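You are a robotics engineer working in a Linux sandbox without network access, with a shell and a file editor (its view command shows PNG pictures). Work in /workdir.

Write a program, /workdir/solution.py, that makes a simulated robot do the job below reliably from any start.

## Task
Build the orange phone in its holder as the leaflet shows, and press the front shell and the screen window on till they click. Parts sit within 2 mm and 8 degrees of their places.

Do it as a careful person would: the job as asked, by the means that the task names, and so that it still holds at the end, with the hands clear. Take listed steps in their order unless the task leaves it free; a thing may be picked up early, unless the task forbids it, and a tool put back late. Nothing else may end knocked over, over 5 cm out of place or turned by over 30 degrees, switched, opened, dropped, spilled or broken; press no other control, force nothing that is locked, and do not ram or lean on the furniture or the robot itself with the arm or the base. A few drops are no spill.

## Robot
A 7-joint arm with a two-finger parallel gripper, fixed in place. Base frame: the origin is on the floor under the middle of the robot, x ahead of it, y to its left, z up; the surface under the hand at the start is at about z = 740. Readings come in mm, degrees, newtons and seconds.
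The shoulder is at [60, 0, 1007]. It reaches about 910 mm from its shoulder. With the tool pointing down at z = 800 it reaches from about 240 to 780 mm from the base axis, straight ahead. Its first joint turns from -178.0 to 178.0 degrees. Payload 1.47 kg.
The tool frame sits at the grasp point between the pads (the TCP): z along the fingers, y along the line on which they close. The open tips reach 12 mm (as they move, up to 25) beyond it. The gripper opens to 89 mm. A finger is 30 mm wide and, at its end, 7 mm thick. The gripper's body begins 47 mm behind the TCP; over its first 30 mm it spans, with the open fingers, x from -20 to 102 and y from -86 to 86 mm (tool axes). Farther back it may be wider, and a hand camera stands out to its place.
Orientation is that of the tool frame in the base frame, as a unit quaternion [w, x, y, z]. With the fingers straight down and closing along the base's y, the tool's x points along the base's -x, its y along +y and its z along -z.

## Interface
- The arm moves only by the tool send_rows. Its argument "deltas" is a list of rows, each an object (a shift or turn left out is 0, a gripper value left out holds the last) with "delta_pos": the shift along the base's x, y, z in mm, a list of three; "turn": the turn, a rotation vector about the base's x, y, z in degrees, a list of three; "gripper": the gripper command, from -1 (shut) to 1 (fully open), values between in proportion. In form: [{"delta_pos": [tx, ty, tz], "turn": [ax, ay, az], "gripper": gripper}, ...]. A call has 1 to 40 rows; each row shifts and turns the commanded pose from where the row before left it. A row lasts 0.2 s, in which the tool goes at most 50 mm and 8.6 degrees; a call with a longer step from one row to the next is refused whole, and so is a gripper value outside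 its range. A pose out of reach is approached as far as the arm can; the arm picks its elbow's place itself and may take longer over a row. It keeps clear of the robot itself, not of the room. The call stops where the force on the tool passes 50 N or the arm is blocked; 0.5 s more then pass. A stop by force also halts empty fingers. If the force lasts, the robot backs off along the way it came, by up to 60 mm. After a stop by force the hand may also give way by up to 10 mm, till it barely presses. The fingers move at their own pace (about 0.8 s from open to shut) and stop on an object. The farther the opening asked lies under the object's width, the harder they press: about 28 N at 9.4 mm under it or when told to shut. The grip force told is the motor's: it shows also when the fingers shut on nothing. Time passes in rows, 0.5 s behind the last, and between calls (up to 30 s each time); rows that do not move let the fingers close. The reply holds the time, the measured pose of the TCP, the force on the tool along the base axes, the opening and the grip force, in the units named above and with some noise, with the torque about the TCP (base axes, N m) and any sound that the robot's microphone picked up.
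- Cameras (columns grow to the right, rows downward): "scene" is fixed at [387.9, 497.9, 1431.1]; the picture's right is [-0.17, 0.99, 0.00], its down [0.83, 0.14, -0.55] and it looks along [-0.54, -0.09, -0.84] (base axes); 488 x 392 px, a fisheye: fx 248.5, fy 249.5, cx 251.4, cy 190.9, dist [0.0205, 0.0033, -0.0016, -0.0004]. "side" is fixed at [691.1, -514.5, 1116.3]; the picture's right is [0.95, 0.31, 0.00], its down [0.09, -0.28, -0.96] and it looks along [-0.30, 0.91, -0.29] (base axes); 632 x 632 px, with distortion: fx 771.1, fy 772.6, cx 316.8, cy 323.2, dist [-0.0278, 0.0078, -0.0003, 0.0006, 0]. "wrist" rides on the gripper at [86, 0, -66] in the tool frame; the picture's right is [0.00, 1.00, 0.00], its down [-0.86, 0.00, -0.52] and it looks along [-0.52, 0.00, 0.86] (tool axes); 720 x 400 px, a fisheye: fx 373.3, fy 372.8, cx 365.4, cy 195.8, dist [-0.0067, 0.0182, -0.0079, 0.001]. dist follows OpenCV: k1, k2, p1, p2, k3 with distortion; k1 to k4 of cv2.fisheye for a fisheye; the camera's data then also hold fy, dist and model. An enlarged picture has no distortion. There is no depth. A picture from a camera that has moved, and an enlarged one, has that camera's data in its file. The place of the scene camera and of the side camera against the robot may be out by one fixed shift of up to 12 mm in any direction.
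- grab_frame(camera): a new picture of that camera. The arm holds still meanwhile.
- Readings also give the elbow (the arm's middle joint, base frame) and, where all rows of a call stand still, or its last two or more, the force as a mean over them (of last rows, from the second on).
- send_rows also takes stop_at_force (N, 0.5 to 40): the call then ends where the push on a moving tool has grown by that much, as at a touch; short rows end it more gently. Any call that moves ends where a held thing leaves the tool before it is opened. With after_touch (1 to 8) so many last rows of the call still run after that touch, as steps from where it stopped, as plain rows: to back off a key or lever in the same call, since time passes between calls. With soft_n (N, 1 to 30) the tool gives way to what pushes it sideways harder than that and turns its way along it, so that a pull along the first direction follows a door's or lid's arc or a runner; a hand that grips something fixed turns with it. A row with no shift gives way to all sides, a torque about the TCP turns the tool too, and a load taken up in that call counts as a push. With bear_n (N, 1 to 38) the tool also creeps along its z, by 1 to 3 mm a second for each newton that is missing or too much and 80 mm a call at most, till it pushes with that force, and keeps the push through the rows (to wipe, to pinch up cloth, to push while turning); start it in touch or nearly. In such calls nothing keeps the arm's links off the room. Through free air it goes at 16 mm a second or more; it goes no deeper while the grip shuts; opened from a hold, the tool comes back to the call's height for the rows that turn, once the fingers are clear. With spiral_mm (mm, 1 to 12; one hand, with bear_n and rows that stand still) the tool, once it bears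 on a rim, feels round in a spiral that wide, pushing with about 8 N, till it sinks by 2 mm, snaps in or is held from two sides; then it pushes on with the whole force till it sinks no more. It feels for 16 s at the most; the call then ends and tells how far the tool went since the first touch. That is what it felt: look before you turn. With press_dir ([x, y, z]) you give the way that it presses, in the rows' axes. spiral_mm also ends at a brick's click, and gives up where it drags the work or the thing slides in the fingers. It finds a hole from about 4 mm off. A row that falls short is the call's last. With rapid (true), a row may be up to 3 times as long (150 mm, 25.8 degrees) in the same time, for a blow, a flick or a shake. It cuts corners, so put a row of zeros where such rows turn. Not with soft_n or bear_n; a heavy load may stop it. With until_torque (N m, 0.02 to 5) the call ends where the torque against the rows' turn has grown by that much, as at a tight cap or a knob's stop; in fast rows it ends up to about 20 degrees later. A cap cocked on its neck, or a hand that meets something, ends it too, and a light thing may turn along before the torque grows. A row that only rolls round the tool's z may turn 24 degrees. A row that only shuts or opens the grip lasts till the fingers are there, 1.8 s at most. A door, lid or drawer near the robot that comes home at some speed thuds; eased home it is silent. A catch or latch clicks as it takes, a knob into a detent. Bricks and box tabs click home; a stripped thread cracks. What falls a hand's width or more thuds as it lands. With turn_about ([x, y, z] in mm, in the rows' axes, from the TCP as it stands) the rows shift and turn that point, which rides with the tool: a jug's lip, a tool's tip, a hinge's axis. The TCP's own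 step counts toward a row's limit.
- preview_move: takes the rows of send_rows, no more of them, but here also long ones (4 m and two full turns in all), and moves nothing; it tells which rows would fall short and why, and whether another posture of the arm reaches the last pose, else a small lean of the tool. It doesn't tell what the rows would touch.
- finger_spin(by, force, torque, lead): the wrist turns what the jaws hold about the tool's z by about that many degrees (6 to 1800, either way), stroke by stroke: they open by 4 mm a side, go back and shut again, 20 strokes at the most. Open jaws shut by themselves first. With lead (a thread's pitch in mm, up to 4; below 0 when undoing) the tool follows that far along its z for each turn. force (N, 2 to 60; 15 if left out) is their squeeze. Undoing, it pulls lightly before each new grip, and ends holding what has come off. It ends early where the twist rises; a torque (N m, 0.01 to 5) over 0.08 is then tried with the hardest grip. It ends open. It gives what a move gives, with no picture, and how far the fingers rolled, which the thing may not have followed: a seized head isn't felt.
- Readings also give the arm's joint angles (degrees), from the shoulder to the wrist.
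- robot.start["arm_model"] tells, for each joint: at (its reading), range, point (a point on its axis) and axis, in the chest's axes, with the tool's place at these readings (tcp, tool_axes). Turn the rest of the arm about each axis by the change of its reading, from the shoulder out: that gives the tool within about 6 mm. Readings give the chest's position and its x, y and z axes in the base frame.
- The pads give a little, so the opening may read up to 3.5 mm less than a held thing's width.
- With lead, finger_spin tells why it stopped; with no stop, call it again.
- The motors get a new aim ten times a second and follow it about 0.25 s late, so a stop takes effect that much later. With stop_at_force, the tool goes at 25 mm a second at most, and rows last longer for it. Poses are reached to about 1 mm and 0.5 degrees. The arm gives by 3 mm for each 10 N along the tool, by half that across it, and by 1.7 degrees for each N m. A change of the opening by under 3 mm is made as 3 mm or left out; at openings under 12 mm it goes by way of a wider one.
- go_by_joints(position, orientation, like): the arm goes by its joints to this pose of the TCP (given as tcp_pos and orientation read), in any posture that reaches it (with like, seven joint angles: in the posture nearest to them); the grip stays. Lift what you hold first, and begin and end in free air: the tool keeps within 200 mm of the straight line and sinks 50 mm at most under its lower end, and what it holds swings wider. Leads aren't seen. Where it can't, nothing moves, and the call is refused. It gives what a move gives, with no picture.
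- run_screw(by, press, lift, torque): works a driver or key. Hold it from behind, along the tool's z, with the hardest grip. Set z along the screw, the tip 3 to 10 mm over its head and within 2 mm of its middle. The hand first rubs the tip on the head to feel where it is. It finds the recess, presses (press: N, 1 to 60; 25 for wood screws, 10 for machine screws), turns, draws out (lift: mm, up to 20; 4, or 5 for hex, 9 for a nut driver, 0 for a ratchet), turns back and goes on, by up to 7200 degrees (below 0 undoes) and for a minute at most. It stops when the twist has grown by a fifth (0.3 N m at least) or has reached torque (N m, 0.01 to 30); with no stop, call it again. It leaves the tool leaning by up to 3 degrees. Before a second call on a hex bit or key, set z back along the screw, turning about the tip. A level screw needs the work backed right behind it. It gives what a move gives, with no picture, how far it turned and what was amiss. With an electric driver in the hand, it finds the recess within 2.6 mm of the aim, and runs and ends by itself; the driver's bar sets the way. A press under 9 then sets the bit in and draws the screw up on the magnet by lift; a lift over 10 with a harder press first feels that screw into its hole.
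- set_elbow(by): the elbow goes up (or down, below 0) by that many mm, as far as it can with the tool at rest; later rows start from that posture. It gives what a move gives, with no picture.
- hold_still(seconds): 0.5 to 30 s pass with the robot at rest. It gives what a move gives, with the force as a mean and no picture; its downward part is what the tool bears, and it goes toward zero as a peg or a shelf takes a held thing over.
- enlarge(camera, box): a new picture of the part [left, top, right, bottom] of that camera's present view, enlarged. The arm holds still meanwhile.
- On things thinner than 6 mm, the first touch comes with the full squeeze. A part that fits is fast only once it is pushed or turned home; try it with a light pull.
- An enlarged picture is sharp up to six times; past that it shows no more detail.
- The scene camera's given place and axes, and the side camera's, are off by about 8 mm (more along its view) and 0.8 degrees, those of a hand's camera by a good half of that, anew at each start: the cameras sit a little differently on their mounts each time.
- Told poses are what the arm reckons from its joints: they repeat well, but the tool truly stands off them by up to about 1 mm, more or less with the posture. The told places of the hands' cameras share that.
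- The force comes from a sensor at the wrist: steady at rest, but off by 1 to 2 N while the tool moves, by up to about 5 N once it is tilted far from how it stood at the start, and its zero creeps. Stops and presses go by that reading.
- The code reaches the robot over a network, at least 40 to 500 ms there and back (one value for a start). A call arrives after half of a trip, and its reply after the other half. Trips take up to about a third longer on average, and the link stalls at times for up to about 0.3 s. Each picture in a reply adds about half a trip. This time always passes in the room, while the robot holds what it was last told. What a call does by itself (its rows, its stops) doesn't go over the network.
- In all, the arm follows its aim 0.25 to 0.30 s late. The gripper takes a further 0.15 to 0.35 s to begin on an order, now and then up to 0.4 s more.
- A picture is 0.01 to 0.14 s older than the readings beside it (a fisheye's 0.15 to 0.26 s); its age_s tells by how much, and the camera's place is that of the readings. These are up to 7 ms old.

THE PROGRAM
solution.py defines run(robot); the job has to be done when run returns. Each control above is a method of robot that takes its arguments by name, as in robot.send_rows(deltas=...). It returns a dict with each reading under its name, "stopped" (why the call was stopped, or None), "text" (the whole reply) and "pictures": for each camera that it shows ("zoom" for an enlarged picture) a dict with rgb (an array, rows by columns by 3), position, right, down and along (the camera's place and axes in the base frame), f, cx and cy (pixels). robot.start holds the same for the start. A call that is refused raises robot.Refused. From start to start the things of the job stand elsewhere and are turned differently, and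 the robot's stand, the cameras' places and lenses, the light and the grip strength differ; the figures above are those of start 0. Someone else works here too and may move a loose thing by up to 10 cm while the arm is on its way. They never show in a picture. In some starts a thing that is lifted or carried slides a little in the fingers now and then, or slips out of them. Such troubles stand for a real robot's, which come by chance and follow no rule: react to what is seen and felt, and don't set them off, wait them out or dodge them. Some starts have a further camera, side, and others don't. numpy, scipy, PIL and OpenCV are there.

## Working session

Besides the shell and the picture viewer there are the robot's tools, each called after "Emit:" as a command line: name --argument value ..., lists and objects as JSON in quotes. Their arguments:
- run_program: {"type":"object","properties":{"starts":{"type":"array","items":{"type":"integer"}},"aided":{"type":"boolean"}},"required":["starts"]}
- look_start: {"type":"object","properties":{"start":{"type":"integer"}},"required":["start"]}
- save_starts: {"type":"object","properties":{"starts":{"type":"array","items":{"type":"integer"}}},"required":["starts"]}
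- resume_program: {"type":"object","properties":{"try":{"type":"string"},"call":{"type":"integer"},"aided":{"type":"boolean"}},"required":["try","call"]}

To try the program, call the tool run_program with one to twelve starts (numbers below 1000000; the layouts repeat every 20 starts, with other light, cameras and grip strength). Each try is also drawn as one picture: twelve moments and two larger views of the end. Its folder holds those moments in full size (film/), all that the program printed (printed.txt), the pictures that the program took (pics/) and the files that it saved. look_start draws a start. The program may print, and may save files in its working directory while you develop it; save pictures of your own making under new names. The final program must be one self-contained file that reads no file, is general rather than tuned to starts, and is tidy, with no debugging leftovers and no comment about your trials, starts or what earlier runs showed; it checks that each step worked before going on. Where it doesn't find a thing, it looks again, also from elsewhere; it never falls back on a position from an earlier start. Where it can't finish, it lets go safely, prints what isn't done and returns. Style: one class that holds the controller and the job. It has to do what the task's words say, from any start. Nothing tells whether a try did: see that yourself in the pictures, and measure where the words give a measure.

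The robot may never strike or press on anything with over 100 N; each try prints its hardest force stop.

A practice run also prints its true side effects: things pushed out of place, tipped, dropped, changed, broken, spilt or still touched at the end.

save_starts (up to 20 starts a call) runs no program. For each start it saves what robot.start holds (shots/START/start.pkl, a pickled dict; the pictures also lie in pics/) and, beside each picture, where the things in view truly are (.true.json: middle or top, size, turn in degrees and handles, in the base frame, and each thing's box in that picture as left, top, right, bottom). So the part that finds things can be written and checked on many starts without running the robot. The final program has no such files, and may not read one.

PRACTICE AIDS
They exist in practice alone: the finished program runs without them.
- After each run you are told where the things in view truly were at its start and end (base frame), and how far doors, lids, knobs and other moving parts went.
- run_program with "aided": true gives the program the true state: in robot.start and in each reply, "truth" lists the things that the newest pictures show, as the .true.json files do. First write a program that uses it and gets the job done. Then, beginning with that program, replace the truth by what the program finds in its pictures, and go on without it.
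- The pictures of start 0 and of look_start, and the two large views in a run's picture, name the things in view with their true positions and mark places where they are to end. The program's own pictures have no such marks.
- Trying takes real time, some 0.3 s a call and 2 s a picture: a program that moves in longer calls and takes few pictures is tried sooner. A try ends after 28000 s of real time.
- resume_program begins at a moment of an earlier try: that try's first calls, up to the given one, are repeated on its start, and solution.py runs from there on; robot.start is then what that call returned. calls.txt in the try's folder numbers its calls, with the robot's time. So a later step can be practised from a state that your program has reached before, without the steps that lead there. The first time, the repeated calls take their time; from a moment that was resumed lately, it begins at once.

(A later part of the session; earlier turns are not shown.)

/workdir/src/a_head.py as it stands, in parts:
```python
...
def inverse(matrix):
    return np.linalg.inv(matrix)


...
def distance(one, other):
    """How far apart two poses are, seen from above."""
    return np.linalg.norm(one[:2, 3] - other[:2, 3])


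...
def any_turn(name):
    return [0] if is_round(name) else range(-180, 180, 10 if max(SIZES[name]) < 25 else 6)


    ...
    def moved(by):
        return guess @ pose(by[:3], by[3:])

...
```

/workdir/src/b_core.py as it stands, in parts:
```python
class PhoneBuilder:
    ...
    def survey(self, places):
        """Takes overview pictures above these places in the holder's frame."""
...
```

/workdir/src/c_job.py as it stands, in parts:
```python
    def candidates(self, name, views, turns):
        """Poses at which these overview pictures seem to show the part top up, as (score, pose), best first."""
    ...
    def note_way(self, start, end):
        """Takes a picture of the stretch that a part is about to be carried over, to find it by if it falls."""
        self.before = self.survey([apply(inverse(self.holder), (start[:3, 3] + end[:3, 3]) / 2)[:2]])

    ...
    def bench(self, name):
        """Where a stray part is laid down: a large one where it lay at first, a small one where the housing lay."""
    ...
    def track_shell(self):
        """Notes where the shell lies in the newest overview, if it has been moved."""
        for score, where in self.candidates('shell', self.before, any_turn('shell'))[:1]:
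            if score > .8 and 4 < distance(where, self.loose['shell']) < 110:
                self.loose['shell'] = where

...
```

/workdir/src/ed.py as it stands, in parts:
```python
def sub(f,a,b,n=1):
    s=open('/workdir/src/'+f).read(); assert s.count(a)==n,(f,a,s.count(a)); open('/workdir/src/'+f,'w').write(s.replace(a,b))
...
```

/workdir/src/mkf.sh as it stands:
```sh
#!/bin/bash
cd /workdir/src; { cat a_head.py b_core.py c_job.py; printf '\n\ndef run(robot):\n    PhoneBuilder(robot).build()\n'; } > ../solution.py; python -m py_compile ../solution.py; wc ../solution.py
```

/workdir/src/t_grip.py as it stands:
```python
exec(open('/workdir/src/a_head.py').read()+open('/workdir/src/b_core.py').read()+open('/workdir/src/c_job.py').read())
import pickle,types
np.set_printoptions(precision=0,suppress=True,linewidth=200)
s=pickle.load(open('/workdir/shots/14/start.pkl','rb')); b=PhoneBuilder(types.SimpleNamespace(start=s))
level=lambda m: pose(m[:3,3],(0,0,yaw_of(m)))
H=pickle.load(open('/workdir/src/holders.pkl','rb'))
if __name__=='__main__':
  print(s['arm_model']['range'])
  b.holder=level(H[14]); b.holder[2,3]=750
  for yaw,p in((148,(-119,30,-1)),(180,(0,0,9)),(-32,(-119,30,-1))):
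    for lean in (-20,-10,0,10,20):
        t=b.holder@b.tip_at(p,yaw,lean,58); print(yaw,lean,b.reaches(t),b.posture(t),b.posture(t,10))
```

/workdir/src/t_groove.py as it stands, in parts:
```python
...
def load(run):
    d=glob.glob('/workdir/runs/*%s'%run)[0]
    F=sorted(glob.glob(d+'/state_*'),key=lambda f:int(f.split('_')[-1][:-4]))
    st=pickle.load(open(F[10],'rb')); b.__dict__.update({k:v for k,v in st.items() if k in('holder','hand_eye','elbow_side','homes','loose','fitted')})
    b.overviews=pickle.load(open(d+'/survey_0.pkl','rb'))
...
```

```bash
cd /workdir/src; sed -n 360,700p c_job.py
```

```text
    def examine(self, name, guess, span):
        """Looks at a stray part from above and from beside that. Returns a score, its look and its pose, or None."""
        if not self.may_be(name, guess) or not self.look_down(guess[:3, 3], 170 if is_small(name) else 200):
            return None
        view = self.photo(self.corners(name, guess), 45)
        score, look, where = recognise(view, name, guess, view['fingers'], span)
        if score < .45 or not self.may_be(name, where):
            return None
        top, found = (0, 0, FACES[look][0]['height']), 0
        eyes, points = [view['camera'][:3, 3]], [apply(where, top)]
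        tools = [shifted(self.aim, side * self.aim[:3, 1]) for side in (45, -45)]
        if any(self.travel(tool) for tool in tools if self.reaches(tool)):
            view = self.photo(self.corners(name, where), 45)
            other, found = fit(view, look, where, freedom(look, 5, 0, 2), view['fingers'], 3)
            if found > .5:
                where = shifted(where, crossing([*eyes, view['camera'][:3, 3]], [*points, apply(other, top)]) - points[0])
            if not is_small(name) and score < .85:
                # Glare may have hidden an edge in the first picture.
                second = recognise(view, name, guess, view['fingers'], span)
                if second[0] > score + .1:
                    score, look, where = second
        if not is_small(name) and score < .56:
            return None
        on_post = any(distance(where, home) < 4 for home in self.homes.values())
        if on_post and look[1] != 'top' and (min(score, found) < .6 or apply(where, top)[2] < POST_TOP + 1.5):
            return None
        under = underside(look, where)
        if name == 'window' and (under[:, 2] < self.relief(name, under) - 3).mean() > .2:
            return None
        gap = where[2, 3] - self.relief(name, where[None, :3, 3])[0]
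        if (abs(gap) < 9 if is_small(name) else -4.5 < gap < 2.5) and where[2, 2] > .996:
            where = pose(where[:3, 3] - (0, 0, gap), (0, 0, yaw_of(where)))
        return score, look, where

    def taken(self, name, where):
        """Whether another part is known to lie at this place."""
        others = {**self.loose, **{other: self.place(other) for other in self.fitted if other not in PLAY}}
        return any((2 * abs(inverse(place) @ where)[:2, 3] < SIZES[other][:2]).all()
                   for other, place in others.items() if other != name)

    def leads(self, name):
        """Guesses at where a stray part is, each with its uncertainty: from its last place, then from new pictures."""
        if name in self.loose:
            yield from [(self.loose[name], span) for span in ((8, 18) if is_small(name) else (8,))]
        home = self.homes.get(name, self.holder)
        for before in self.before + sorted(self.overviews, key=lambda view: distance(view['camera'], home)):
            if not self.travel(before['tool'], opening=89):
                continue
            view = self.wide_photo()
            eye, height = view['camera'][:3, 3], SIZES[name][2]
            known = [self.corners(other, place) for other in view['fitted'] - before['fitted']
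                     for place in (self.homes.get(other, self.place(other)), self.place(other))]
            changes = [pose(point - (0, 0, height), (0, 0, yaw_of(self.holder))) for point in arrivals(before, view, name, known)]
            for guess in [guess for guess in changes if self.may_be(name, guess)][:4 if is_small(name) else 2]:
                yield self.resting(name, guess, eye), 3.5
            for score, guess in self.candidates(name, [view], any_turn(name))[:2]:
                if score > .8 and not self.taken(name, guess) or score > .6 and not is_small(name):
                    yield self.resting(name, guess, eye), 3.5

    def bench(self, name):
        """Where a stray part is laid down: a large one where it lay at first, a small one where the housing lay."""
        if name in self.homes and name != 'housing' and not is_small(name):
            return self.homes[name]
        place = self.homes['housing'] @ pose((0, -35 * is_small(name), 0))
        if name == 'shell' or 'shell' not in self.loose:
            return place
        # The fingers need room between the part and the shell.
        beside, room = (inverse(place) @ self.loose['shell'])[0, 3], (SIZES['shell'][0] + SIZES[name][0]) / 2 + 22
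        return place @ pose((min(0, beside - room) if beside > 45 else beside + room, 0, 0))

    def track_shell(self):
        """Notes where the shell lies in the newest overview, if it has been moved."""
        for score, where in self.candidates('shell', self.before, any_turn('shell'))[:1]:
            if score > .8 and 4 < distance(where, self.loose['shell']) < 110:
                self.loose['shell'] = where

    def on_bench(self, name, where):
        return distance(where, self.bench(name)) < 25

    def map_round(self, name, where):
        """Charts the relief round a stray part."""
        ticks = np.arange(0, 440, CHART_GRAIN)
        corner = where[:2, 3] - 220
        self.chart = corner, np.array([self.relief(name, np.add([(x, y, 0) for y in ticks], (*corner, 0))) for x in ticks])

    def charted(self, points):
        corner, heights = self.chart
        return heights[tuple(np.rint((points[:, :2] - corner) / CHART_GRAIN).astype(int).clip(0, len(heights) - 1).T)]

    def fingers_clear(self, tool, *openings):
        """How far the fingers would have to rise from this pose to be clear of what stands round a stray part."""
        fingers = apply(tool, np.concatenate([finger_points(opening) for opening in openings]))
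        return max(0, (self.charted(fingers) + .3 - fingers[:, 2]).max())

    def free_grips(self, look, where, bite, rolls=False):
        """Ways to take a stray part by at least `bite` mm, as (tool pose against it, width, roll), best first."""
        across, along, top = SIZES[look]
        top = GRIPS[look[0]][3] if look[1] == 'top' else top
        low, options = min(.5, top - 3.5), []
        # The hand may stand more upright than a tilted part; it then bites by the part's lower edge.
        ways = product((20, 32, 45, 10), range(0, 360, 15), (0,) if is_small(look) else (0, -.36, .36),
                       (0,) if where[2, 2] > .995 else (0, .5, .8))
        for lean, yaw, end, upright in [(ROLL_LEAN, 0, 0, 0), *ways] if rolls else ways:
            sine, cosine = abs(np.sin(np.radians(yaw))), abs(np.cos(np.radians(yaw)))
            width = across if is_round(look) else across * cosine + along * sine
            slant = width - (across if is_round(look) or cosine > sine else along)
            if width < 70 and slant < 8:
                pinch = where @ pose(turn=(0, 0, yaw)) @ pose((0, end * (along if cosine > sine else across), 0))
                cant = upright * np.arcsin(pinch[2, 0])
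                tips = tip_at((0, 0, low - width / 2 * abs(np.sin(cant))), 0, lean, width)
                tool = pinch @ pose(turn=(0, np.degrees(cant), 0)) @ tips
                rise = self.fingers_clear(tool, width + 1, width + 8)
                if top - low - rise > bite:
                    cost = (2 * max(0, low + rise + FIRM_BITE - top) + .3 * max(1.5, rise) + min(abs(slant), 2)
                            + 3 * abs(end) + 5 * abs(cant) - 5 * (lean == ROLL_LEAN))
                    options.append((round(cost, 1), shifted(tool, (0, 0, rise)), width, lean))
        for _, tool, width, lean in sorted(options, key=lambda option: option[0]):
            if self.reaches(tool, width + 8) and self.reaches(shifted(tool, (0, 0, 30)), width + 8):
                past_tipping = np.clip(1.2 * np.degrees(np.arctan2(along, top)), 65, 88)
                yield inverse(where) @ tool, width, past_tipping * (lean == ROLL_LEAN)

    def settled(self, look, where):
        """The pose in which a part comes to rest from this one, and how much of it has run into something."""
        under = underside(look, where)
        ground = self.charted(under)
        bumps = ground > under[:, 2] + 1.8
        plane = np.c_[np.ones(len(under)), under[:, :2] - where[:2, 3]]
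        height, *slope = linprog((1, 0, 0), -plane, -np.where(bumps, TABLE, ground), bounds=[(0, None), (-.6, .6), (-.6, .6)]).x
        tilt = np.degrees(np.arctan((slope[1], -slope[0], 0))) * (not is_small(look))
        return pose((*where[:2, 3], height), tilt) @ pose(turn=(0, 0, yaw_of(where))), bumps.sum()

    def slides(self, look, where):
        """Ways along the ground to where a stray part can be taken, each a list of poses, best first."""
        corners = self.corners(look, inverse(self.holder) @ where)
        forward = corners[:, 1].max() + SIZES['holder'][1] / 2 + 5
        if not is_small(look) and corners[:, 2].min() < TABLE + 3 - HOLDER_TOP and forward > 3:
            # Wedged between the holder and a mat, a large part has to go to the open table in front.
            yield [shifted(where, self.holder[:3, :2] @ shift)
                   for shift in ((0, 0), (0, -forward), (-corners[:, 0].mean() / 2, -forward))]
        start, leaning = self.settled(look, where if is_small(look) else shifted(where, (0, 0, 1.5)))
        rear = max(LEAFLET_FOOT - max(SIZES[look]) / 2 - 5, (inverse(self.holder) @ start)[1, 3] + 1)
        ways, seen = [((0, 0), [start])], {(0, 0)}
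        for cell, way in islice(ways, 700):
            if len(way) > 2 and all(any(self.free_grips(look, place, FIRM_BITE)) for place in way[:-3:-1]):
                yield way
                continue
            for step in ((0, -1), (1, 0), (-1, 0), (0, 1)):
                beside = tuple(np.add(cell, step))
                if beside not in seen:
                    place, bumps = self.settled(look, shifted(way[-1], 4 * self.holder[:3, :2] @ step))
                    drop = (start if is_small(look) else way[-1])[2, 3] - place[2, 3]
                    if (bumps <= leaning and drop < 2.5 and place[2, 3] < start[2, 3] + 3
                            and MATS_FRONT < (inverse(self.holder) @ place)[1, 3] < rear):
                        seen.add(beside)
                        ways.append((beside, [*way, place]))

    def drag(self, look, where, skip):
        """Slides a stray part under a fingertip to where it can be taken. Returns whether it found a way to."""
        top = (0, 0, SIZES[look][2])
        middle = pose(apply(where, top), (0, 0, yaw_of(self.holder)))
        tips = [middle @ tip_at((0, 0, 0), turn, lean, -2) for lean in (30, 45, 58, 15) for turn in TURNS]
        if (inverse(self.holder) @ middle)[1, 3] > LEAFLET_FOOT - 17:
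            # At the leaflet's foot there is room only for the fingers' thin side, with the hand tilted toward the robot.
            tips = [middle @ pose((0, -near, 0), (cant, 0, 0)) @ tip_at((0, 5, 0), turn, 10, -2)
                    for near in (0, 1, 2) for cant in (27, 33) for turn in ALONG] + tips
        ways = list(islice(self.slides(look, where), 3))
        for way in ways[skip:] + ways[:skip]:
            shifts = [apply(place, top) - apply(way[0], top) for place in way]
            for tip in tips:
                tools = [shifted(tip, shift) for shift in shifts]
                if (not any(self.fingers_clear(tool, -2) for tool in tools)
                        and all(self.reaches(tool, 0) for tool in (tip, tools[-1]))
                        and self.travel(shifted(tip, (0, 0, 9)), opening=0)):
                    if self.touch(17, fast=4):
                        start = self.aim
                        self.move(*[(shifted(start, shift), 2.1) for shift in shifts], settle=2,
                                  bear_n=4, press_dir=[0, 0, -1], stop_at_force=20)
                        self.aim, self.loose[look[0]] = self.tool(), way[-1]
                    self.release()
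                    return True
        return False

    def handy(self, look, where):
        """Whether a part that lies about like this can be taken to its seat or, if it isn't top up, rolled over."""
        places = [where @ pose(turn=(0, 0, yaw)) for yaw in (-12, 12)]
        if look[1] == 'top':
            return all(self.grip(look[0], place) is not None for place in places)
        return all(self.reaches(place @ tip_at((0, 0, height), 0, ROLL_LEAN, 20), 28) for place in places for height in (0, 30))

    def laying(self, look, grip, roll, any_way):
        """The tool's pose for laying a stray part on the bench so that it is handy, or else in `any_way`, or None."""
        tools = []
        for turn in TURNS:
            where = self.bench(look[0]) @ pose(turn=(0, 0, turn))
            tool = where @ pose((0, 0, 3), (-roll, 0, 0)) @ grip
            if self.reaches(tool) and self.reaches(shifted(tool, (0, 0, 30))):
                if self.handy(look, where):
                    return tool
                tools.append(tool)
        # With its elbow about half bent, the arm has the most room.
        return min(tools, key=lambda tool: abs(self.posture(tool)[3] - 115)) if tools and any_way else None

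    def rescue(self, look, where, skip):
        """Takes a stray part to the bench, or rolls it over if it lies there already. Returns whether it found a way to.

        `skip` counts the tries that didn't get it away; sliding and gripping then take turns, each time in another way.
        """
        name, top = look[0], SIZES[look][2]
        self.loose[name] = where
        self.shaken |= distance(where, self.holder) < 100
        self.note_way(where, self.bench(name))
        if name != 'shell' and 'shell' in self.loose:
            self.track_shell()
        self.map_round(name, where)
        rolls = look[1] != 'top' and self.on_bench(name, where)
        if rolls and is_round(look):
            places = (where @ pose(turn=(0, 0, turn)) for turn in TURNS)
            where = next((place for place in places if self.handy(look, place)), where)
        any_way = rolls or not self.on_bench(name, where)
        options = list(islice(((grip, width, goal) for grip, width, roll in islice(self.free_grips(look, where, .5, rolls), 20)
                               for goal in [self.laying(look, grip, roll, any_way)] if goal is not None), 5))
        drags = skip % 2 == 0 if skip else not any(self.free_grips(look, where, FIRM_BITE))
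        if (drags or not options) and self.drag(look, where, skip // 2):
            return True
        for grip, width, goal in (options[skip // 2:] + options[:skip // 2])[:3]:
            approach = [shifted(where @ grip, (0, 0, height)) for height in (45, top + 8)]
            if not all(self.travel(tool, opening=max(width + 7, 14)) for tool in approach):
                continue
            self.touch(top + 10.5, fast=5)
            if self.fingertip_height() > self.corners(look, where)[:, 2].max() - .5:
                continue
            # The fingers grow a little longer as they close.
            lowest = self.tool()[2, 3] + .4 + max(0, finger_reach(width) - finger_reach(width + 7))
            self.land(shifted(where @ grip, (0, 0, lowest - (where @ grip)[2, 3])))
            self.move(opening=max(0, width - 14))
            self.held, self.width = inverse(self.tool()) @ where, self.reply['opening'] + 1
            if max(1.5, width - 7) < self.reply['opening'] < width + 4:
                self.lift(self.clear_height() + 15 - where[2, 3])
                self.carry(shifted(goal, (0, 0, self.clear_height() + 12 - self.bench(name)[2, 3])))
                del self.loose[name]
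                if self.holds():
                    self.set_down()
                    laid = self.tool() @ self.held
                    self.loose[name] = pose((*laid[:2, 3], self.bench(name)[2, 3]), (0, 0, yaw_of(laid)))
            self.release()
            break
        return bool(options)

    def sightings(self, name):
        """Sights of a stray part as (look, pose). Doubtful ones wait till all leads have been followed."""
        doubtful = []
        for score, look, where in filter(None, (self.examine(name, guess, span) for guess, span in self.leads(name))):
            if score > .68:
                yield look, where
            elif not self.taken(name, where):
                doubtful.append((score, look, where))
        yield from (sight[1:] for sight in sorted(doubtful, key=lambda sight: -sight[0]))

    def recover(self, name):
        """Finds a part that isn't where it should be, and seats it or lays it out afresh. Returns whether it did."""
        checked, moves, stuck, last, sightings = False, 0, 0, None, self.sightings(name)
        for _ in range(10):
            sight = next(sightings, None)
            if sight is None:
                return False
            look, where = sight
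            if look[1] == 'top':
                offset = inverse(self.seat(name)) @ where
                if not checked and abs(offset[:3, 3]).max() < 3.5 and abs(yaw_of(offset)) < 12:
                    checked, sightings = True, self.sightings(name)
                    if self.check(name):
                        return True
                    continue
                where = self.presented(name, where)
                if moves and self.on_bench(name, where) and self.grip(name, where) is not None:
                    self.loose[name] = pose((*where[:2, 3], self.bench(name)[2, 3]), (0, 0, yaw_of(where)))
                    return True
            near = 2 if self.on_bench(name, where) else 25
            stuck = stuck + 1 if last is not None and last[0] == look and distance(where, last[1]) < near else 0
            if stuck < 6 and self.rescue(look, where, stuck):
                moves, last, sightings = moves + 1, sight, self.sightings(name)
        return False

    # The job

    def review(self, cover):
        """Looks over the parts that are about to be covered, and feels them after a mishap. Returns whether all sit."""
        if cover not in COVERED or not self.look_down(self.holder[:3, 3], 200):
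            return True
        view = self.photo(self.corners('housing', self.place('housing')))
        for name in [name for name in self.fitted if STEPS[name][0] == COVERED[cover] and name not in PLAY]:
            where, found = self.see_seated(view, name)
            if (self.shaken or found < .4 or distance(where, self.seat(name)) > 1.6) and not self.check(name):
                del self.fitted[name]
                self.recover(name)
                return False
        self.shaken = False
        return True

    def assemble(self, name):
        """One try at bringing a part to its seat. Returns whether the part is seated or at hand for another try."""
        self.clicked = False
        self.note_way(self.loose.get(name, self.holder), self.seat(name))
        sight, trouble = self.inspect(name), 'is not where it lay'
        if sight is not None:
            arrived = self.pick(name, *sight) and self.insert(name)
            if self.holds() and not arrived:
                self.set_down()
            self.release(2 if name in WIDE else 4)
            if arrived and self.check(name):
                return True
            trouble = 'does not sit right' if arrived else 'did not reach its seat'
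        print(f'The {name} {trouble}; looking for it.')
        return self.recover(name) or self.recover(name)

    def build(self):
        """Does the job and says what is left undone."""
        try:
            if self.find_holder() and (self.calibrate() or self.calibrate()) and self.take_stock():
                self.finish()
        except self.robot.Refused as refusal:
            print('The robot refused a call:', refusal)
        if self.holds():
            self.set_down()
            self.release()
        self.move((shifted(self.aim, (0, 0, 90)), 15), settle=3)
        if len(self.fitted) < len(STEPS):
            print('Not fitted:', ', '.join(name for name in STEPS if name not in self.fitted))

    def finish(self):
        tries = dict.fromkeys(STEPS, 0)
        while len(self.fitted) < len(STEPS):
            name = next(name for name in STEPS if name not in self.fitted)
            tries[name] += 1
            if tries[name] > ATTEMPTS or self.review(name) and not self.assemble(name):
                break
```

```bash
cd /workdir/src; diff c_job.045 c_job.py; diff a_head.045 a_head.py; diff b_core.045 b_core.py; cat b_core.py
```

```text
158,161c158,165
<         self.move((shifted(where @ grip, (0, 0, 16)), 8), opening=max(width + 10, 18), settle=3)
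<         self.move((shifted(where @ grip, (0, 0, 9)), 4))
<         touched, ground = self.touch(low + 22, fast=8), self.fingertip_height()
<         gap = where[2, 3] - ground
---
>         # If a finger comes down on a neighbour, it may still get past it closer to the part.
>         for opening in (max(width + 10, 18), max(width + 3.5, 13)):
>             self.move((shifted(where @ grip, (0, 0, 16)), 8), opening=opening, settle=3)
>             self.move((shifted(where @ grip, (0, 0, 9 + 3 * (name in UNPROPPED))), 4))
>             touched, ground = self.touch(low + 22, fast=8), self.fingertip_height()
>             gap = where[2, 3] - ground
>             if gap > -2.5:
>                 break
417,419c421,434
<         if is_small(name):
<             return self.homes['housing'] @ pose((0, -35, 0))
<         return self.homes.get(name, self.homes['housing'])
---
>         if name in self.homes and name != 'housing' and not is_small(name):
>             return self.homes[name]
>         place = self.homes['housing'] @ pose((0, -35 * is_small(name), 0))
>         if name == 'shell' or 'shell' not in self.loose:
>             return place
>         # The fingers need room between the part and the shell.
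>         beside, room = (inverse(place) @ self.loose['shell'])[0, 3], (SIZES['shell'][0] + SIZES[name][0]) / 2 + 22
>         return place @ pose((min(0, beside - room) if beside > 45 else beside + room, 0, 0))
> 
>     def track_shell(self):
>         """Notes where the shell lies in the newest overview, if it has been moved."""
>         for score, where in self.candidates('shell', self.before, any_turn('shell'))[:1]:
>             if score > .8 and 4 < distance(where, self.loose['shell']) < 110:
>                 self.loose['shell'] = where
518c533
<                     if self.touch(14, fast=4):
---
>                     if self.touch(17, fast=4):
555a571,572
>         if name != 'shell' and 'shell' in self.loose:
>             self.track_shell()


class PhoneBuilder:
    """Finds the holder and the parts with the wrist camera, and fits the parts by sight and by feel."""

    def __init__(self, robot):
        self.robot = robot
        self.reply = robot.start
        self.aim = self.tool()
        self.lens = robot.start['pictures']['wrist']
        self.mount = inverse(self.aim) @ self.told_camera(self.lens)
        self.hand_eye = self.mount
        self.balance = np.ones(3, np.float32)
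        self.opening = self.reply['opening']
        self.elbow_side = 1
        self.clicked = False
        self.shaken = False
        self.felt_bias = 0
        self.holder = None
        self.fitted = {}
        self.homes = {}
        self.loose = {}
        self.overviews = []
        self.before = []
        self.chart = None
        self.held = None
        self.width = 0

    # Moving

    def tool(self):
        w, x, y, z = self.reply['orientation']
        return pose(self.reply['tcp_pos'], Rotation.from_quat([x, y, z, w]).as_rotvec(degrees=True))

    def force(self):
        return np.array(self.reply['contact_force'], float)

    def rows(self, start, goal, step):
        shift, turn = goal[:3, 3] - start[:3, 3], turn_of(goal @ inverse(start))
        count = int(max(1, np.ceil(np.linalg.norm(shift) / step), np.ceil(np.linalg.norm(turn) / 8)))
        return [{'delta_pos': (shift / count).tolist(), 'turn': (turn / count).tolist()}] * count

    def move(self, *legs, opening=None, settle=0, **options):
        """Goes through legs of (pose, mm a row). Returns whether it got to the end unstopped."""
        rows, goal = [], self.aim
        for target, step in legs:
            rows, goal = rows + self.rows(goal, target, step), target
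        rows += [{}] * settle
        if opening is not None:
            self.opening = opening
            rows = [{**row, 'gripper': float(np.clip(opening / 44.5 - 1, -1, 1))} for row in rows or [{}]]
        for first in range(0, len(rows), 40):
            self.reply = self.robot.send_rows(deltas=rows[first:first + 40], **options)
            for sound in re.findall('snap|click|pop', self.reply.get('heard', '')):
                self.clicked = sound != 'pop'
            if self.reply['stopped']:
                self.aim = self.tool()
                return False
        # The arm lands off its aim, partly by chance and partly for good; the aim takes over the lasting part.
        miss, load = inverse(goal) @ self.tool(), np.linalg.norm(self.force())
        astray = np.linalg.norm(miss[:3, 3]) > 4 + load
        share = 1 if astray else .4 if legs and load < 2.5 else 0
        self.aim = goal @ pose(share * miss[:3, 3], share * turn_of(miss))
        return not astray

    def kinematics(self, joints):
        """The tool's pose at these joint angles, the joints' axes and places, and the Jacobian."""
        model, chest = self.robot.start['arm_model'], self.robot.start['chest position']
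        link, axes, points = pose(chest), [], []
        for axis, point, turn in zip(np.array(model['axis']), np.array(model['point']), joints - model['at']):
            axes.append(link[:3, :3] @ axis)
            points.append(apply(link, point))
            link = link @ pose(point, axis * turn)
            link[:3, 3] -= link[:3, :3] @ point
        tool = link @ np.r_[np.c_[np.transpose(model['tool_axes']), model['tcp']], [[0, 0, 0, 1]]]
        return tool, np.array(axes), points, np.r_[np.cross(axes, tool[:3, 3] - points).T / 300, np.transpose(axes)]

    def posture(self, goal, swivel=40):
        """Joint angles for a pose, or None. The elbow is swung to one side, away from the arm's singular postures."""
        swivel, bearing = swivel * self.elbow_side, bearing_of(goal)
        joints = (np.array([bearing, 45, 0, 120, 0, 40, bearing - yaw_of(goal)])
                  + np.sign(swivel) * np.array([55, 0, -60, 0, 70, 0, -55]))
        limits = np.array(self.robot.start['arm_model']['range'])
        for _ in range(40):
            tool, axes, points, jacobian = self.kinematics(joints)
            miss = np.r_[(goal[:3, 3] - tool[:3, 3]) / 300, np.radians(turn_of(goal @ inverse(tool))),
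                         -.3 * (np.sin(np.radians(swivel)) + axes[3, 2])]
            if np.linalg.norm(miss) < 2e-3:
                joints[6] = (joints[6] + 180) % 360 - 180
                free = (joints > limits[:, 0] + JOINT_MARGINS).all() and (joints < limits[:, 1] - JOINT_MARGINS).all()
                at_mast = points[2][0] < -50 and points[2][1] > 0
                return joints if free and not at_mast and np.linalg.norm(jacobian, -2) > .12 else None
            slope = np.r_[jacobian, [np.r_[.3 * np.cross(axes[:3], axes[3])[:, 2], np.zeros(4)]]]
            step = np.degrees(np.linalg.solve(slope.T @ slope + 1e-3 * np.eye(7), slope.T @ miss))
            joints = joints + step / max(1, abs(step).max() / 15)
        return None

    def clear(self, tool, opening=89):
        """Whether the hand is clear of what stands round the work."""
        tips = [(x, side * (opening / 2 + 7), finger_reach(opening)) for x in (-15, 15) for side in (-1, 1)]
        hand = HAND if opening else [(x, np.clip(y, -55, 55), z) for x, y, z in HAND]
        for points, margin in ((hand, 13), (tips, min(4, opening))):
            x, y, height = (apply(inverse(self.holder) @ tool, points) + (0, 0, HOLDER_TOP - TABLE)).T
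            if ((y > LEAFLET_FOOT - margin + LEAFLET_SLOPE * height) | (x < MATS_END) & (height < CLUTTER_HEIGHT)).any():
                return False
        return True

    def reaches(self, tool, opening=89):
        return self.clear(tool, opening) and self.posture(tool) is not None

    def swing(self, goal):
        """Goes to a pose in free air by the joints, into the planned posture."""
        x, y, z, w = Rotation.from_matrix(goal[:3, :3]).as_quat()
        for swivel in (40, 25, 10, -25):
            joints = self.posture(goal, swivel)
            if joints is None:
                continue
            sweep = (self.kinematics(between)[0] for between in np.linspace(self.reply['joint angles'], joints, 14)[1:])
            if self.holder is not None and not all(map(self.clear, sweep)):
                continue
            try:
                self.reply = self.robot.go_by_joints(position=goal[:3, 3].tolist(), orientation=[w, x, y, z],
                                                     like=joints.tolist())
            except self.robot.Refused:
                continue
            self.aim = self.tool() if self.reply['stopped'] else goal
            return not self.reply['stopped']
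        return False

    def unwind(self):
        """Rises and sets the elbow right, if it has wandered. Returns whether it had."""
        planned = self.posture(self.aim)
        wandered = 0 if planned is None else abs(planned - self.reply['joint angles']).max()
        if wandered > 22:
            self.move((raised(self.aim, TABLE + 90 + wandered), 35))
            if not self.swing(self.aim):
                self.swing(lookout(bearing_of(self.holder)))
        return wandered > 22

    def route(self, start, goal, step):
        """Legs from one pose to another, with the hand turning the way that its last joint allows."""
        ends = [self.posture(start), self.posture(goal)]
        roll = 0 if any(joints is None for joints in ends) else ends[0][6] - ends[1][6]
        if abs(roll) < 140:
            return [(start, step), (goal, step)]
        halfway = pose((start[:3, 3] + goal[:3, 3]) / 2, (0, 0, roll / 2)) @ shifted(start, -start[:3, 3])
        return [(start, step), (halfway, step), (goal, step)]

    def travel(self, goal, opening=None):
        """Takes the hand over the work to a pose. Returns whether it got there."""
        def go():
            return self.move(*self.route(raised(self.aim, TABLE + 62), raised(goal, TABLE + 62), 40), (goal, 12),
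                             opening=opening, settle=7)

        if self.aim[2, 3] < TABLE + 55:
            self.move((raised(self.aim, TABLE + 62), 12))
        self.unwind()
        if not go():
            self.move((raised(self.aim, TABLE + 200), 25))
            return self.swing(raised(goal, TABLE + 200)) and go()
        singular = np.linalg.norm(self.kinematics(np.array(self.reply['joint angles']))[3], -2) < .08
        return go() if singular and goal[2, 3] < TABLE + 90 and self.unwind() else True

    def carry(self, goal):
        """Takes a part gently to a pose in free air, by a way over the work if the arm can't go straight."""
        return self.move(*self.route(self.aim, goal, 12), settle=5) or self.holds() and self.travel(goal)

    def land(self, goal):
        """Comes down slowly to a pose, again while the arm lands off it. Too low does less harm than too high."""
        for attempt in range(9):
            if not self.move((shifted(goal, (0, 0, 2)), 3), (goal, .5), settle=1):
                return False
            miss = self.tool()[:3, 3] - goal[:3, 3]
            if -.22 - .1 * attempt < miss[2] < .22 + .02 * attempt and np.linalg.norm(miss[:2]) < .66 + .12 * attempt:
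                break
        return True

    def touch(self, depth, fast=0):
        """Feels straight down by up to `depth`, the first `fast` mm quickly. Returns whether it met something."""
        start = self.aim
        if self.move((shifted(start, (0, 0, -fast)), 1.2), (shifted(start, (0, 0, -depth)), .5), stop_at_force=3):
            return False
        self.aim = shifted(start, (0, 0, self.tool()[2, 3] - start[2, 3]))
        return True

    def fingertip_height(self):
        reach = finger_reach(self.reply['opening'] if self.reply['opening'] > 1 else -2)
        return apply(self.tool(), [(x, 0, reach) for x in (-15, 15)])[:, 2].min()

    # Seeing

    @staticmethod
    def told_camera(picture):
        axes = Rotation.from_matrix(np.c_[picture['right'], picture['down'], picture['along']])
        return pose(picture['position'], axes.as_rotvec(degrees=True))

    def view_of(self, picture, field=200):
        tool = self.told_camera(picture) @ inverse(self.mount)
        return dict(image=picture['rgb'].astype(np.float32), tool=tool, camera=tool @ self.hand_eye,
                    centre=np.array([picture['cx'], picture['cy']]), field=field, balance=self.balance,
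                    fingers=[(tool, finger_blocks(self.reply['opening']))],
                    focal=np.array([picture['f'], picture.get('fy', picture['f'])]),
                    fisheye=picture['dist'] if picture.get('model') == 'fisheye' else None)

    def photo(self, points, margin=10):
        """An enlarged picture from the wrist that holds these points with a margin in mm."""
        lens = {**self.view_of(self.lens), 'camera': self.tool() @ self.hand_eye}
        limit = np.array(lens['image'].shape[1::-1])
        pixels = project(lens, points).reshape(-1, 2).clip(0, limit)
        pad = margin * lens['focal'][0] / np.linalg.norm(np.mean(points, 0) - lens['camera'][:3, 3])
        half = np.clip(np.ptp(pixels, axis=0).max() / 2 + pad, 62, limit.min() / 2)
        middle = np.clip((pixels.min(0) + pixels.max(0)) / 2, half, limit - half)
        reply = self.robot.enlarge(camera='wrist', box=np.r_[middle - half, middle + half].tolist())
        return self.view_of(reply['pictures']['zoom'])

    def corners(self, name, where):
        width, length, height = SIZES[name]
        return apply(where, [(x * width / 2, y * length / 2, z) for x in (-1, 1) for y in (-1, 1) for z in (0, height)])

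    def viewpoint(self, point, yaw, lean, away):
        """The tool pose at which the camera looks straight at a point."""
        tool = attitude(yaw, lean)
        camera = tool @ self.hand_eye
        return shifted(tool, np.asarray(point) - camera[:3, 2] * away - camera[:3, 3])

    def find_holder(self):
        """Looks from the start pose, then from lookouts round the robot, until it sees the holder."""
        view = self.view_of(self.lens, 450)
        start = bearing_of(self.aim)
        self.move((raised(self.aim, 1100), 40), opening=89)
        for bearing in sorted((-45, -15, 15, 45, 75), key=lambda b: abs(b - start)) + [None]:
            likeness, guess = spot(view, 'holder', range(-180, 0, 5), HOLDER_TOP)[0]
            where, found = fit_holder(view, guess, 5)
            if likeness > .6 and found > .75:
                # The keypad end faces the robot.
                backward = where[:2, 1] @ where[:2, 3] < 0
                self.holder = pose((*where[:2, 3], HOLDER_TOP), (0, 0, yaw_of(where) + 180 * backward))
                return True
            if bearing is not None:
                self.swing(lookout(bearing))
                self.move(settle=5)
                view = self.view_of(self.robot.grab_frame(camera='wrist')['pictures']['wrist'], 450)
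        return False

    def calibrate(self):
        """Measures how the camera sits on the hand, from views of the holder and two touches on it."""
        # The elbow swings toward the robot's front, which keeps it off the mast behind.
        self.elbow_side = -1 if bearing_of(self.holder) > 0 else 1
        self.move((raised(self.aim, 1100), 40))
        self.swing(lookout(bearing_of(self.holder)))
        sights, touches = [], []

        def sight(span):
            view = self.photo(self.corners('holder', self.holder), 5)
            where, found = fit_holder(view, self.holder, span)
            if found > .75:
                sights.append((view['tool'], inverse(view['camera']) @ where))
                self.solve_hand_eye(sights, touches)
            return found > .75

        for yaw, lean in ((0, 25), (60, 25), (0, 45), (-60, 20), (0, 5)):
            holder = self.holder
            tool = self.viewpoint(holder[:3, 3], yaw_of(holder) + yaw, lean, 190)
            if self.posture(tool) is not None and self.travel(tool):
                sight(12 if sights else 24)
        for lean in (0, 25):
            tool = self.holder @ tip_at((0, -30, 0), 0, lean, -2)
            self.travel(shifted(tool, (0, 0, 4)), opening=0)
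            if self.touch(9) and sight(3):
                touches.append(sights[-1][1])
                self.solve_hand_eye(sights, touches)
        return len(sights) >= 5 and len(touches) == 2

    def solve_hand_eye(self, sights, touches):
        marks = self.corners('holder', np.eye(4))[::2]
        tips = [(x, 0, finger_reach(-2)) for x in (-15, 15)]

        def poses(x):
            return self.mount @ pose(x[:3], x[3:6]), self.holder @ pose(x[6:9], (0, 0, x[9]))

        def misses(x):
            hand_eye, holder = poses(x)
            return np.concatenate(
                [(apply(tool @ hand_eye @ seen, marks) - apply(holder, marks)).ravel() for tool, seen in sights]
                + [[20 * apply(inverse(hand_eye @ seen), tips)[:, 2].min() for seen in touches], x[:3] / 20, x[3:6] / 4])

        self.hand_eye, self.holder = poses(least_squares(misses, np.zeros(10)).x)

    def look_down(self, point, away):
        """Takes the camera above a point, or as nearly above it as the arm can. Returns whether it got there."""
        tools = (self.viewpoint(point, yaw_of(self.holder) + yaw, lean, away) for yaw, lean in (
            (0, 31), (0, 22), (0, 12), (180, 31), (-90, 31), (90, 31), (0, 0), (180, 15), (-90, 15), (90, 15)))
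        return any(self.travel(tool, opening=89) for tool in tools if self.reaches(tool))

    def wide_photo(self):
        camera = self.tool() @ self.hand_eye
        view = self.photo(apply(camera, [(0, 0, 100)]), 100)
        return {**view, 'image': view['image'].astype(np.uint8), 'fitted': set(self.fitted)}

    def survey(self, places):
        """Takes overview pictures above these places in the holder's frame."""
        views = [self.wide_photo() for x, y in places if self.look_down(apply(self.holder, (x, y, 0)), 290)]
        for view in views:
            colours = view['image'][::4, ::4].reshape(-1, 3)
            mat = colours[is_mat(colours)]
            if len(mat) > 1000:
                view['balance'] = self.balance = (MAT / np.median(mat, axis=0)).astype(np.float32)
        return views
```

```bash
cd /workdir/src; cat ed.py; cat t_track.py; cat > /tmp/e.py <<'EOF'
from ed import *
sub(C,'''        """Notes where the shell lies in the newest overview, if it has been moved."""
        for score, where in self.candidates('shell', self.before, any_turn('shell'))[:1]:
            if score > .8 and 4 < distance(where, self.loose['shell']) < 110:
                self.loose['shell'] = where
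''','''        """Looks whether the shell has been moved, and notes where it lies now."""
        views = self.survey([(inverse(self.holder) @ self.loose['shell'])[:2, 3]])
        for score, where in self.candidates('shell', views, any_turn('shell'))[:1]:
            if score > 1.1 and distance(where, self.loose['shell']) > 4:
                self.loose['shell'] = where
''')
sub(C,'''        self.note_way(where, self.bench(name))
        if name != 'shell' and 'shell' in self.loose:
            self.track_shell()
''','''        if name != 'shell' and 'shell' in self.loose:
            self.track_shell()
        self.note_way(where, self.bench(name))
''')
EOF
PYTHONPATH=. python /tmp/e.py; ./mkf.sh; ls ../ ; ls ../tries 2>/dev/null | tail -20
```

```text
def sub(f,a,b,n=1):
    s=open('/workdir/src/'+f).read(); assert s.count(a)==n,(f,a,s.count(a)); open('/workdir/src/'+f,'w').write(s.replace(a,b))
A,B,C,Z='a_head.py','b_core.py','c_job.py','z_dev.py'
exec(open('/workdir/src/t_grip.py').read().split("if __name__")[0])
import time,glob,sys
from multiprocessing import Pool
def one(f):
    d=f.rsplit('/',1)[0]; n=int(f.split('_')[-1][:-4])
    F=sorted((int(g.split('_')[-1][:-4]),g) for g in glob.glob(d+'/state_*')); F=[g for k,g in F if k<=n]
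    st=pickle.load(open(F[-1],'rb')); b.__dict__.update({k:v for k,v in st.items() if k in('holder','hand_eye','elbow_side','homes','loose','fitted')})
    if 'shell' not in b.loose or st.get('cur')=='shell': return
    v=pickle.load(open(f,'rb'))[1]; t=time.time(); c=b.candidates('shell',[v],any_turn('shell'))
    true=[s for s,w in c if distance(w,b.loose['shell'])<4]; false=[(round(s,2),round(distance(w,b.loose['shell']))) for s,w in c if distance(w,b.loose['shell'])>=4]
    return f[14:],st.get('cur'),round(max(true or [0]),2),false[:1],round(time.time()-t)
F=[f for f in sorted(glob.glob('/workdir/runs/03[3-9]*/survey_*.pkl')+glob.glob('/workdir/runs/04*/survey_*.pkl')) if not f.endswith('_0.pkl')]
print(len(F)); cv2.setNumThreads(1)
R=[r for r in Pool(4).map(one,F[::max(1,len(F)//160)]) if r]
print(len(R),np.percentile([r[2] for r in R],[10,25,50,75,90]),np.mean([r[4] for r in R]))
for r in sorted(R,key=lambda r:-(r[3][0][0] if r[3] else 0))[:10]: print(r)
 1678 11920 91146 ../solution.py
Ms.pkl
__pycache__
cal.py
cal1.py
colours.py
ends.py
ev.py
f.sh
fl.py
geo.py
geo2.py
geo3.py
he17.npy
he5.npy
lg.sh
lib_explore.py
meas.py
mos.py
mos2.py
obl.py
obl2.py
pics
plan.py
rc.py
rl.sh
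runs
sheet.py
shots
sm.py
sm2.py
solution.py
src
start0
t_arr.py
t_arr2.py
t_arr3.py
t_ask.py
t_board.py
t_cal.py
t_cell.py
t_diff.py
t_foot.py
t_moved.py
t_nov.py
t_rec.py
t_ring.py
t_ring2.py
t_sc.py
t_slide.py
t_slope.py
t_veil.py
t_win.py
t_win2.py
tab.py
tab2.py
thumbs.py
v
vf.py
vis.py
vs.py
```

View /workdir/start0/pics/000_wrist.png

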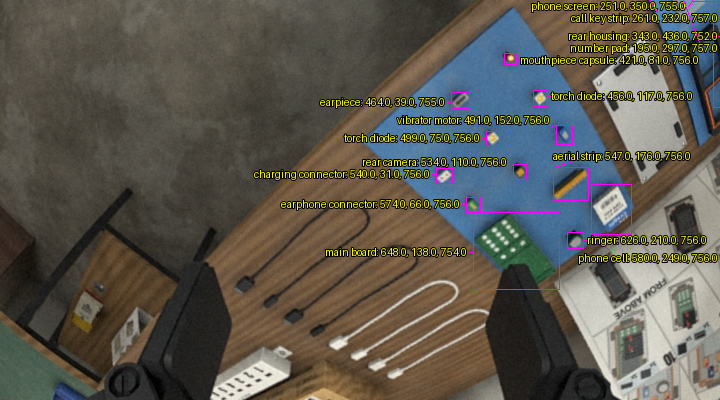

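```bash
cd /workdir; ls runs | tail -30; python - <<'EOF'
import pickle,glob,numpy as np
np.set_printoptions(precision=1,suppress=True)
for d in sorted(glob.glob('/workdir/runs/03[6-9]*')+glob.glob('/workdir/runs/054*'))[:40:3]:
    F=sorted(glob.glob(d+'/state_*'),key=lambda g:int(g.split('_')[-1][:-4]))
    if not F: continue
    st=pickle.load(open(F[0],'rb')); H=np.linalg.inv(st['holder'])
    print(d[14:],{k:((H@v)[:2,3].round().tolist(),round(np.degrees(np.arctan2((H@v)[1,0],(H@v)[0,0])))) for k,v in st['homes'].items() if (H@v)[0,3]>0})
EOF
```

```text
045_start1347
045_start1348
045_start1349
045_start1350
045_start1351
046_start1340
047_start1350
048_start1340
049_start1350
050_start1340
051_start1340
052_start1340
053_start1352
053_start1353
053_start1354
053_start1355
053_start1356
053_start1357
053_start1358
053_start1359
053_start1363
053_start1367
053_start1369
053_start1373
054_start1340
054_start1342
054_start1344
054_start1346
054_start1350
054_start1353
036_start1200 {'cell': ([94.0, 72.0], 0), 'motor': ([99.0, -60.0], 1), 'ringer': ([154.0, 77.0], 0), 'earphone connector': ([219.0, -62.0], 0), 'camera': ([159.0, -59.0], 1), 'left diode': ([99.0, -109.0], 2), 'right diode': ([159.0, -109.0], 0), 'mouthpiece': ([100.0, -159.0], 0), 'charging connector': ([219.0, -110.0], 1), 'aerial': ([122.0, -3.0], 1), 'board': ([220.0, 42.0], 0), 'earpiece': ([160.0, -159.0], 0)}
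036_start1204 {'cell': ([110.0, 74.0], 5), 'motor': ([126.0, -57.0], 4), 'ringer': ([170.0, 83.0], 0), 'earphone connector': ([246.0, -51.0], 4), 'camera': ([186.0, -52.0], 4), 'left diode': ([190.0, -102.0], 5), 'right diode': ([130.0, -107.0], 5), 'mouthpiece': ([135.0, -157.0], 0), 'charging connector': ([250.0, -98.0], 5), 'aerial': ([145.0, 1.0], 5), 'board': ([239.0, 53.0], 5), 'earpiece': ([194.0, -152.0], 5)}
036_start1209 {'cell': ([91.0, 72.0], 1), 'motor': ([98.0, -60.0], 1), 'ringer': ([151.0, 77.0], 0), 'earphone connector': ([217.0, -62.0], 2), 'camera': ([157.0, -59.0], 1), 'left diode': ([158.0, -108.0], 1), 'right diode': ([98.0, -110.0], 1), 'mouthpiece': ([99.0, -159.0], 0), 'charging connector': ([218.0, -109.0], 2), 'aerial': ([120.0, -3.0], 1), 'board': ([217.0, 42.0], 1), 'earpiece': ([159.0, -158.0], 1)}
037_start1221 {'cell': ([114.0, 82.0], -2), 'motor': ([114.0, -50.0], 0), 'ringer': ([174.0, 84.0], 0), 'earphone connector': ([234.0, -57.0], -1), 'camera': ([174.0, -51.0], -1), 'left diode': ([113.0, -100.0], -2), 'right diode': ([173.0, -101.0], -1), 'mouthpiece': ([112.0, -149.0], 0), 'charging connector': ([232.0, -105.0], -1), 'aerial': ([140.0, 6.0], -2), 'board': ([238.0, 47.0], -1), 'earpiece': ([171.0, -151.0], -1)}
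037_start1224 {'cell': ([111.0, 74.0], 5), 'motor': ([126.0, -57.0], 5), 'ringer': ([170.0, 83.0], 0), 'earphone connector': ([246.0, -51.0], 5), 'camera': ([186.0, -52.0], 4), 'left diode': ([190.0, -102.0], 3), 'right diode': ([130.0, -107.0], 5), 'mouthpiece': ([134.0, -157.0], 0), 'charging connector': ([250.0, -99.0], 5), 'aerial': ([145.0, 0.0], 5), 'board': ([239.0, 53.0], 5), 'earpiece': ([194.0, -152.0], 5)}
037_start1227 {'cell': ([113.0, 76.0], -3), 'motor': ([111.0, -56.0], -2), 'ringer': ([173.0, 78.0], 0), 'earphone connector': ([231.0, -65.0], -2), 'camera': ([171.0, -58.0], -3), 'left diode': ([169.0, -108.0], -2), 'right diode': ([109.0, -106.0], -1), 'mouthpiece': ([107.0, -156.0], 0), 'charging connector': ([229.0, -113.0], -2), 'aerial': ([138.0, -1.0], -2), 'board': ([237.0, 39.0], -2), 'earpiece': ([167.0, -158.0], -3)}
038_start1230 {'cell': ([114.0, 87.0], 0), 'motor': ([116.0, -44.0], 1), 'ringer': ([173.0, 92.0], 0), 'earphone connector': ([237.0, -48.0], -1), 'camera': ([177.0, -44.0], 0), 'left diode': ([116.0, -94.0], 0), 'right diode': ([176.0, -94.0], 0), 'mouthpiece': ([116.0, -144.0], 0), 'charging connector': ([236.0, -96.0], 0), 'aerial': ([141.0, 12.0], 0), 'board': ([239.0, 56.0], 0), 'earpiece': ([176.0, -144.0], 0)}
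039_start1232 {'cell': ([123.0, 78.0], -2), 'motor': ([123.0, -54.0], 0), 'ringer': ([184.0, 81.0], 0), 'earphone connector': ([243.0, -61.0], -3), 'camera': ([183.0, -55.0], -1), 'left diode': ([182.0, -105.0], -1), 'right diode': ([122.0, -104.0], -1), 'mouthpiece': ([120.0, -154.0], 0), 'charging connector': ([242.0, -109.0], -1), 'aerial': ([149.0, 2.0], -2), 'board': ([249.0, 43.0], -2), 'earpiece': ([180.0, -155.0], -1)}
039_start1246 {'cell': ([90.0, 84.0], -1), 'motor': ([93.0, -48.0], -2), 'ringer': ([151.0, 87.0], 0), 'earphone connector': ([214.0, -53.0], 0), 'camera': ([153.0, -49.0], -1), 'left diode': ([153.0, -99.0], -2), 'right diode': ([93.0, -98.0], 0), 'mouthpiece': ([93.0, -148.0], 0), 'charging connector': ([213.0, -101.0], 0), 'aerial': ([118.0, 7.0], -1), 'board': ([216.0, 50.0], 0), 'earpiece': ([153.0, -149.0], -1)}
```

```bash
cd /workdir; python - <<'EOF'
import pickle,glob,numpy as np
np.set_printoptions(precision=1,suppress=True)
for d in sorted(glob.glob('/workdir/runs/03[6-9]*')+glob.glob('/workdir/runs/054*'))[:40:3]:
    F=sorted(glob.glob(d+'/state_*'),key=lambda g:int(g.split('_')[-1][:-4]))
    if not F: continue
    st=pickle.load(open(F[0],'rb')); H=np.linalg.inv(st['holder'])
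    print(d[14:],{k:((H@v)[:2,3].round().tolist(),round(np.degrees(np.arctan2((H@v)[1,0],(H@v)[0,0])))) for k,v in st['homes'].items() if (H@v)[0,3]<0})
import cv2
V=pickle.load(open('/workdir/runs/054_start1350/survey_0.pkl','rb'))
cv2.imwrite('v/a.png',np.hstack([cv2.resize(v['image'],(600,600)) for v in V[:2]])[:,:,::-1])
EOF
```

```text
036_start1200 {'housing': ([-206.0, 37.0], -2), 'screen': ([-209.0, -89.0], -2), 'number pad': ([-211.0, -165.0], -2), 'call keys': ([-119.0, -165.0], -2), 'shell': ([-114.0, 35.0], -2), 'window': ([-118.0, -91.0], -1)}
036_start1204 {'housing': ([-218.0, 50.0], -2), 'screen': ([-222.0, -76.0], -2), 'number pad': ([-226.0, -153.0], -2), 'call keys': ([-133.0, -154.0], -2), 'shell': ([-126.0, 46.0], -2), 'window': ([-130.0, -80.0], -2)}
036_start1209 {'housing': ([-209.0, 50.0], -2), 'screen': ([-213.0, -75.0], -2), 'number pad': ([-215.0, -153.0], -2), 'call keys': ([-123.0, -152.0], -2), 'shell': ([-117.0, 48.0], -2), 'window': ([-121.0, -78.0], -2)}
037_start1221 {'housing': ([-212.0, 44.0], 1), 'screen': ([-209.0, -82.0], 1), 'number pad': ([-208.0, -159.0], 1), 'call keys': ([-116.0, -154.0], 1), 'shell': ([-120.0, 45.0], 1), 'window': ([-118.0, -80.0], 1)}
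037_start1224 {'housing': ([-218.0, 50.0], -2), 'screen': ([-223.0, -76.0], -2), 'number pad': ([-226.0, -153.0], -2), 'call keys': ([-134.0, -153.0], -2), 'shell': ([-126.0, 47.0], -2), 'window': ([-130.0, -79.0], -2)}
037_start1227 {'housing': ([-203.0, 33.0], 1), 'screen': ([-201.0, -93.0], 1), 'number pad': ([-200.0, -170.0], 1), 'call keys': ([-108.0, -166.0], 1), 'shell': ([-111.0, 34.0], 1), 'window': ([-109.0, -92.0], 1)}
038_start1230 {'housing': ([-211.0, 48.0], -2), 'screen': ([-217.0, -77.0], -2), 'number pad': ([-220.0, -154.0], -2), 'call keys': ([-128.0, -155.0], -3), 'shell': ([-119.0, 45.0], -2), 'window': ([-124.0, -81.0], -2)}
039_start1232 {'housing': ([-206.0, 55.0], -1), 'screen': ([-208.0, -71.0], -1), 'number pad': ([-209.0, -148.0], -1), 'call keys': ([-117.0, -146.0], -1), 'shell': ([-114.0, 54.0], -1), 'window': ([-116.0, -72.0], -1)}
039_start1246 {'housing': ([-226.0, 49.0], 2), 'screen': ([-219.0, -78.0], 2), 'number pad': ([-217.0, -155.0], 2), 'call keys': ([-125.0, -148.0], 2), 'shell': ([-134.0, 52.0], 2), 'window': ([-129.0, -74.0], 2)}Traceback (most recent call last):
  File "<stdin>", line 9, in <module>
FileNotFoundError: [Errno 2] No such file or directory: '/workdir/runs/054_start1350/survey_0.pkl'
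```

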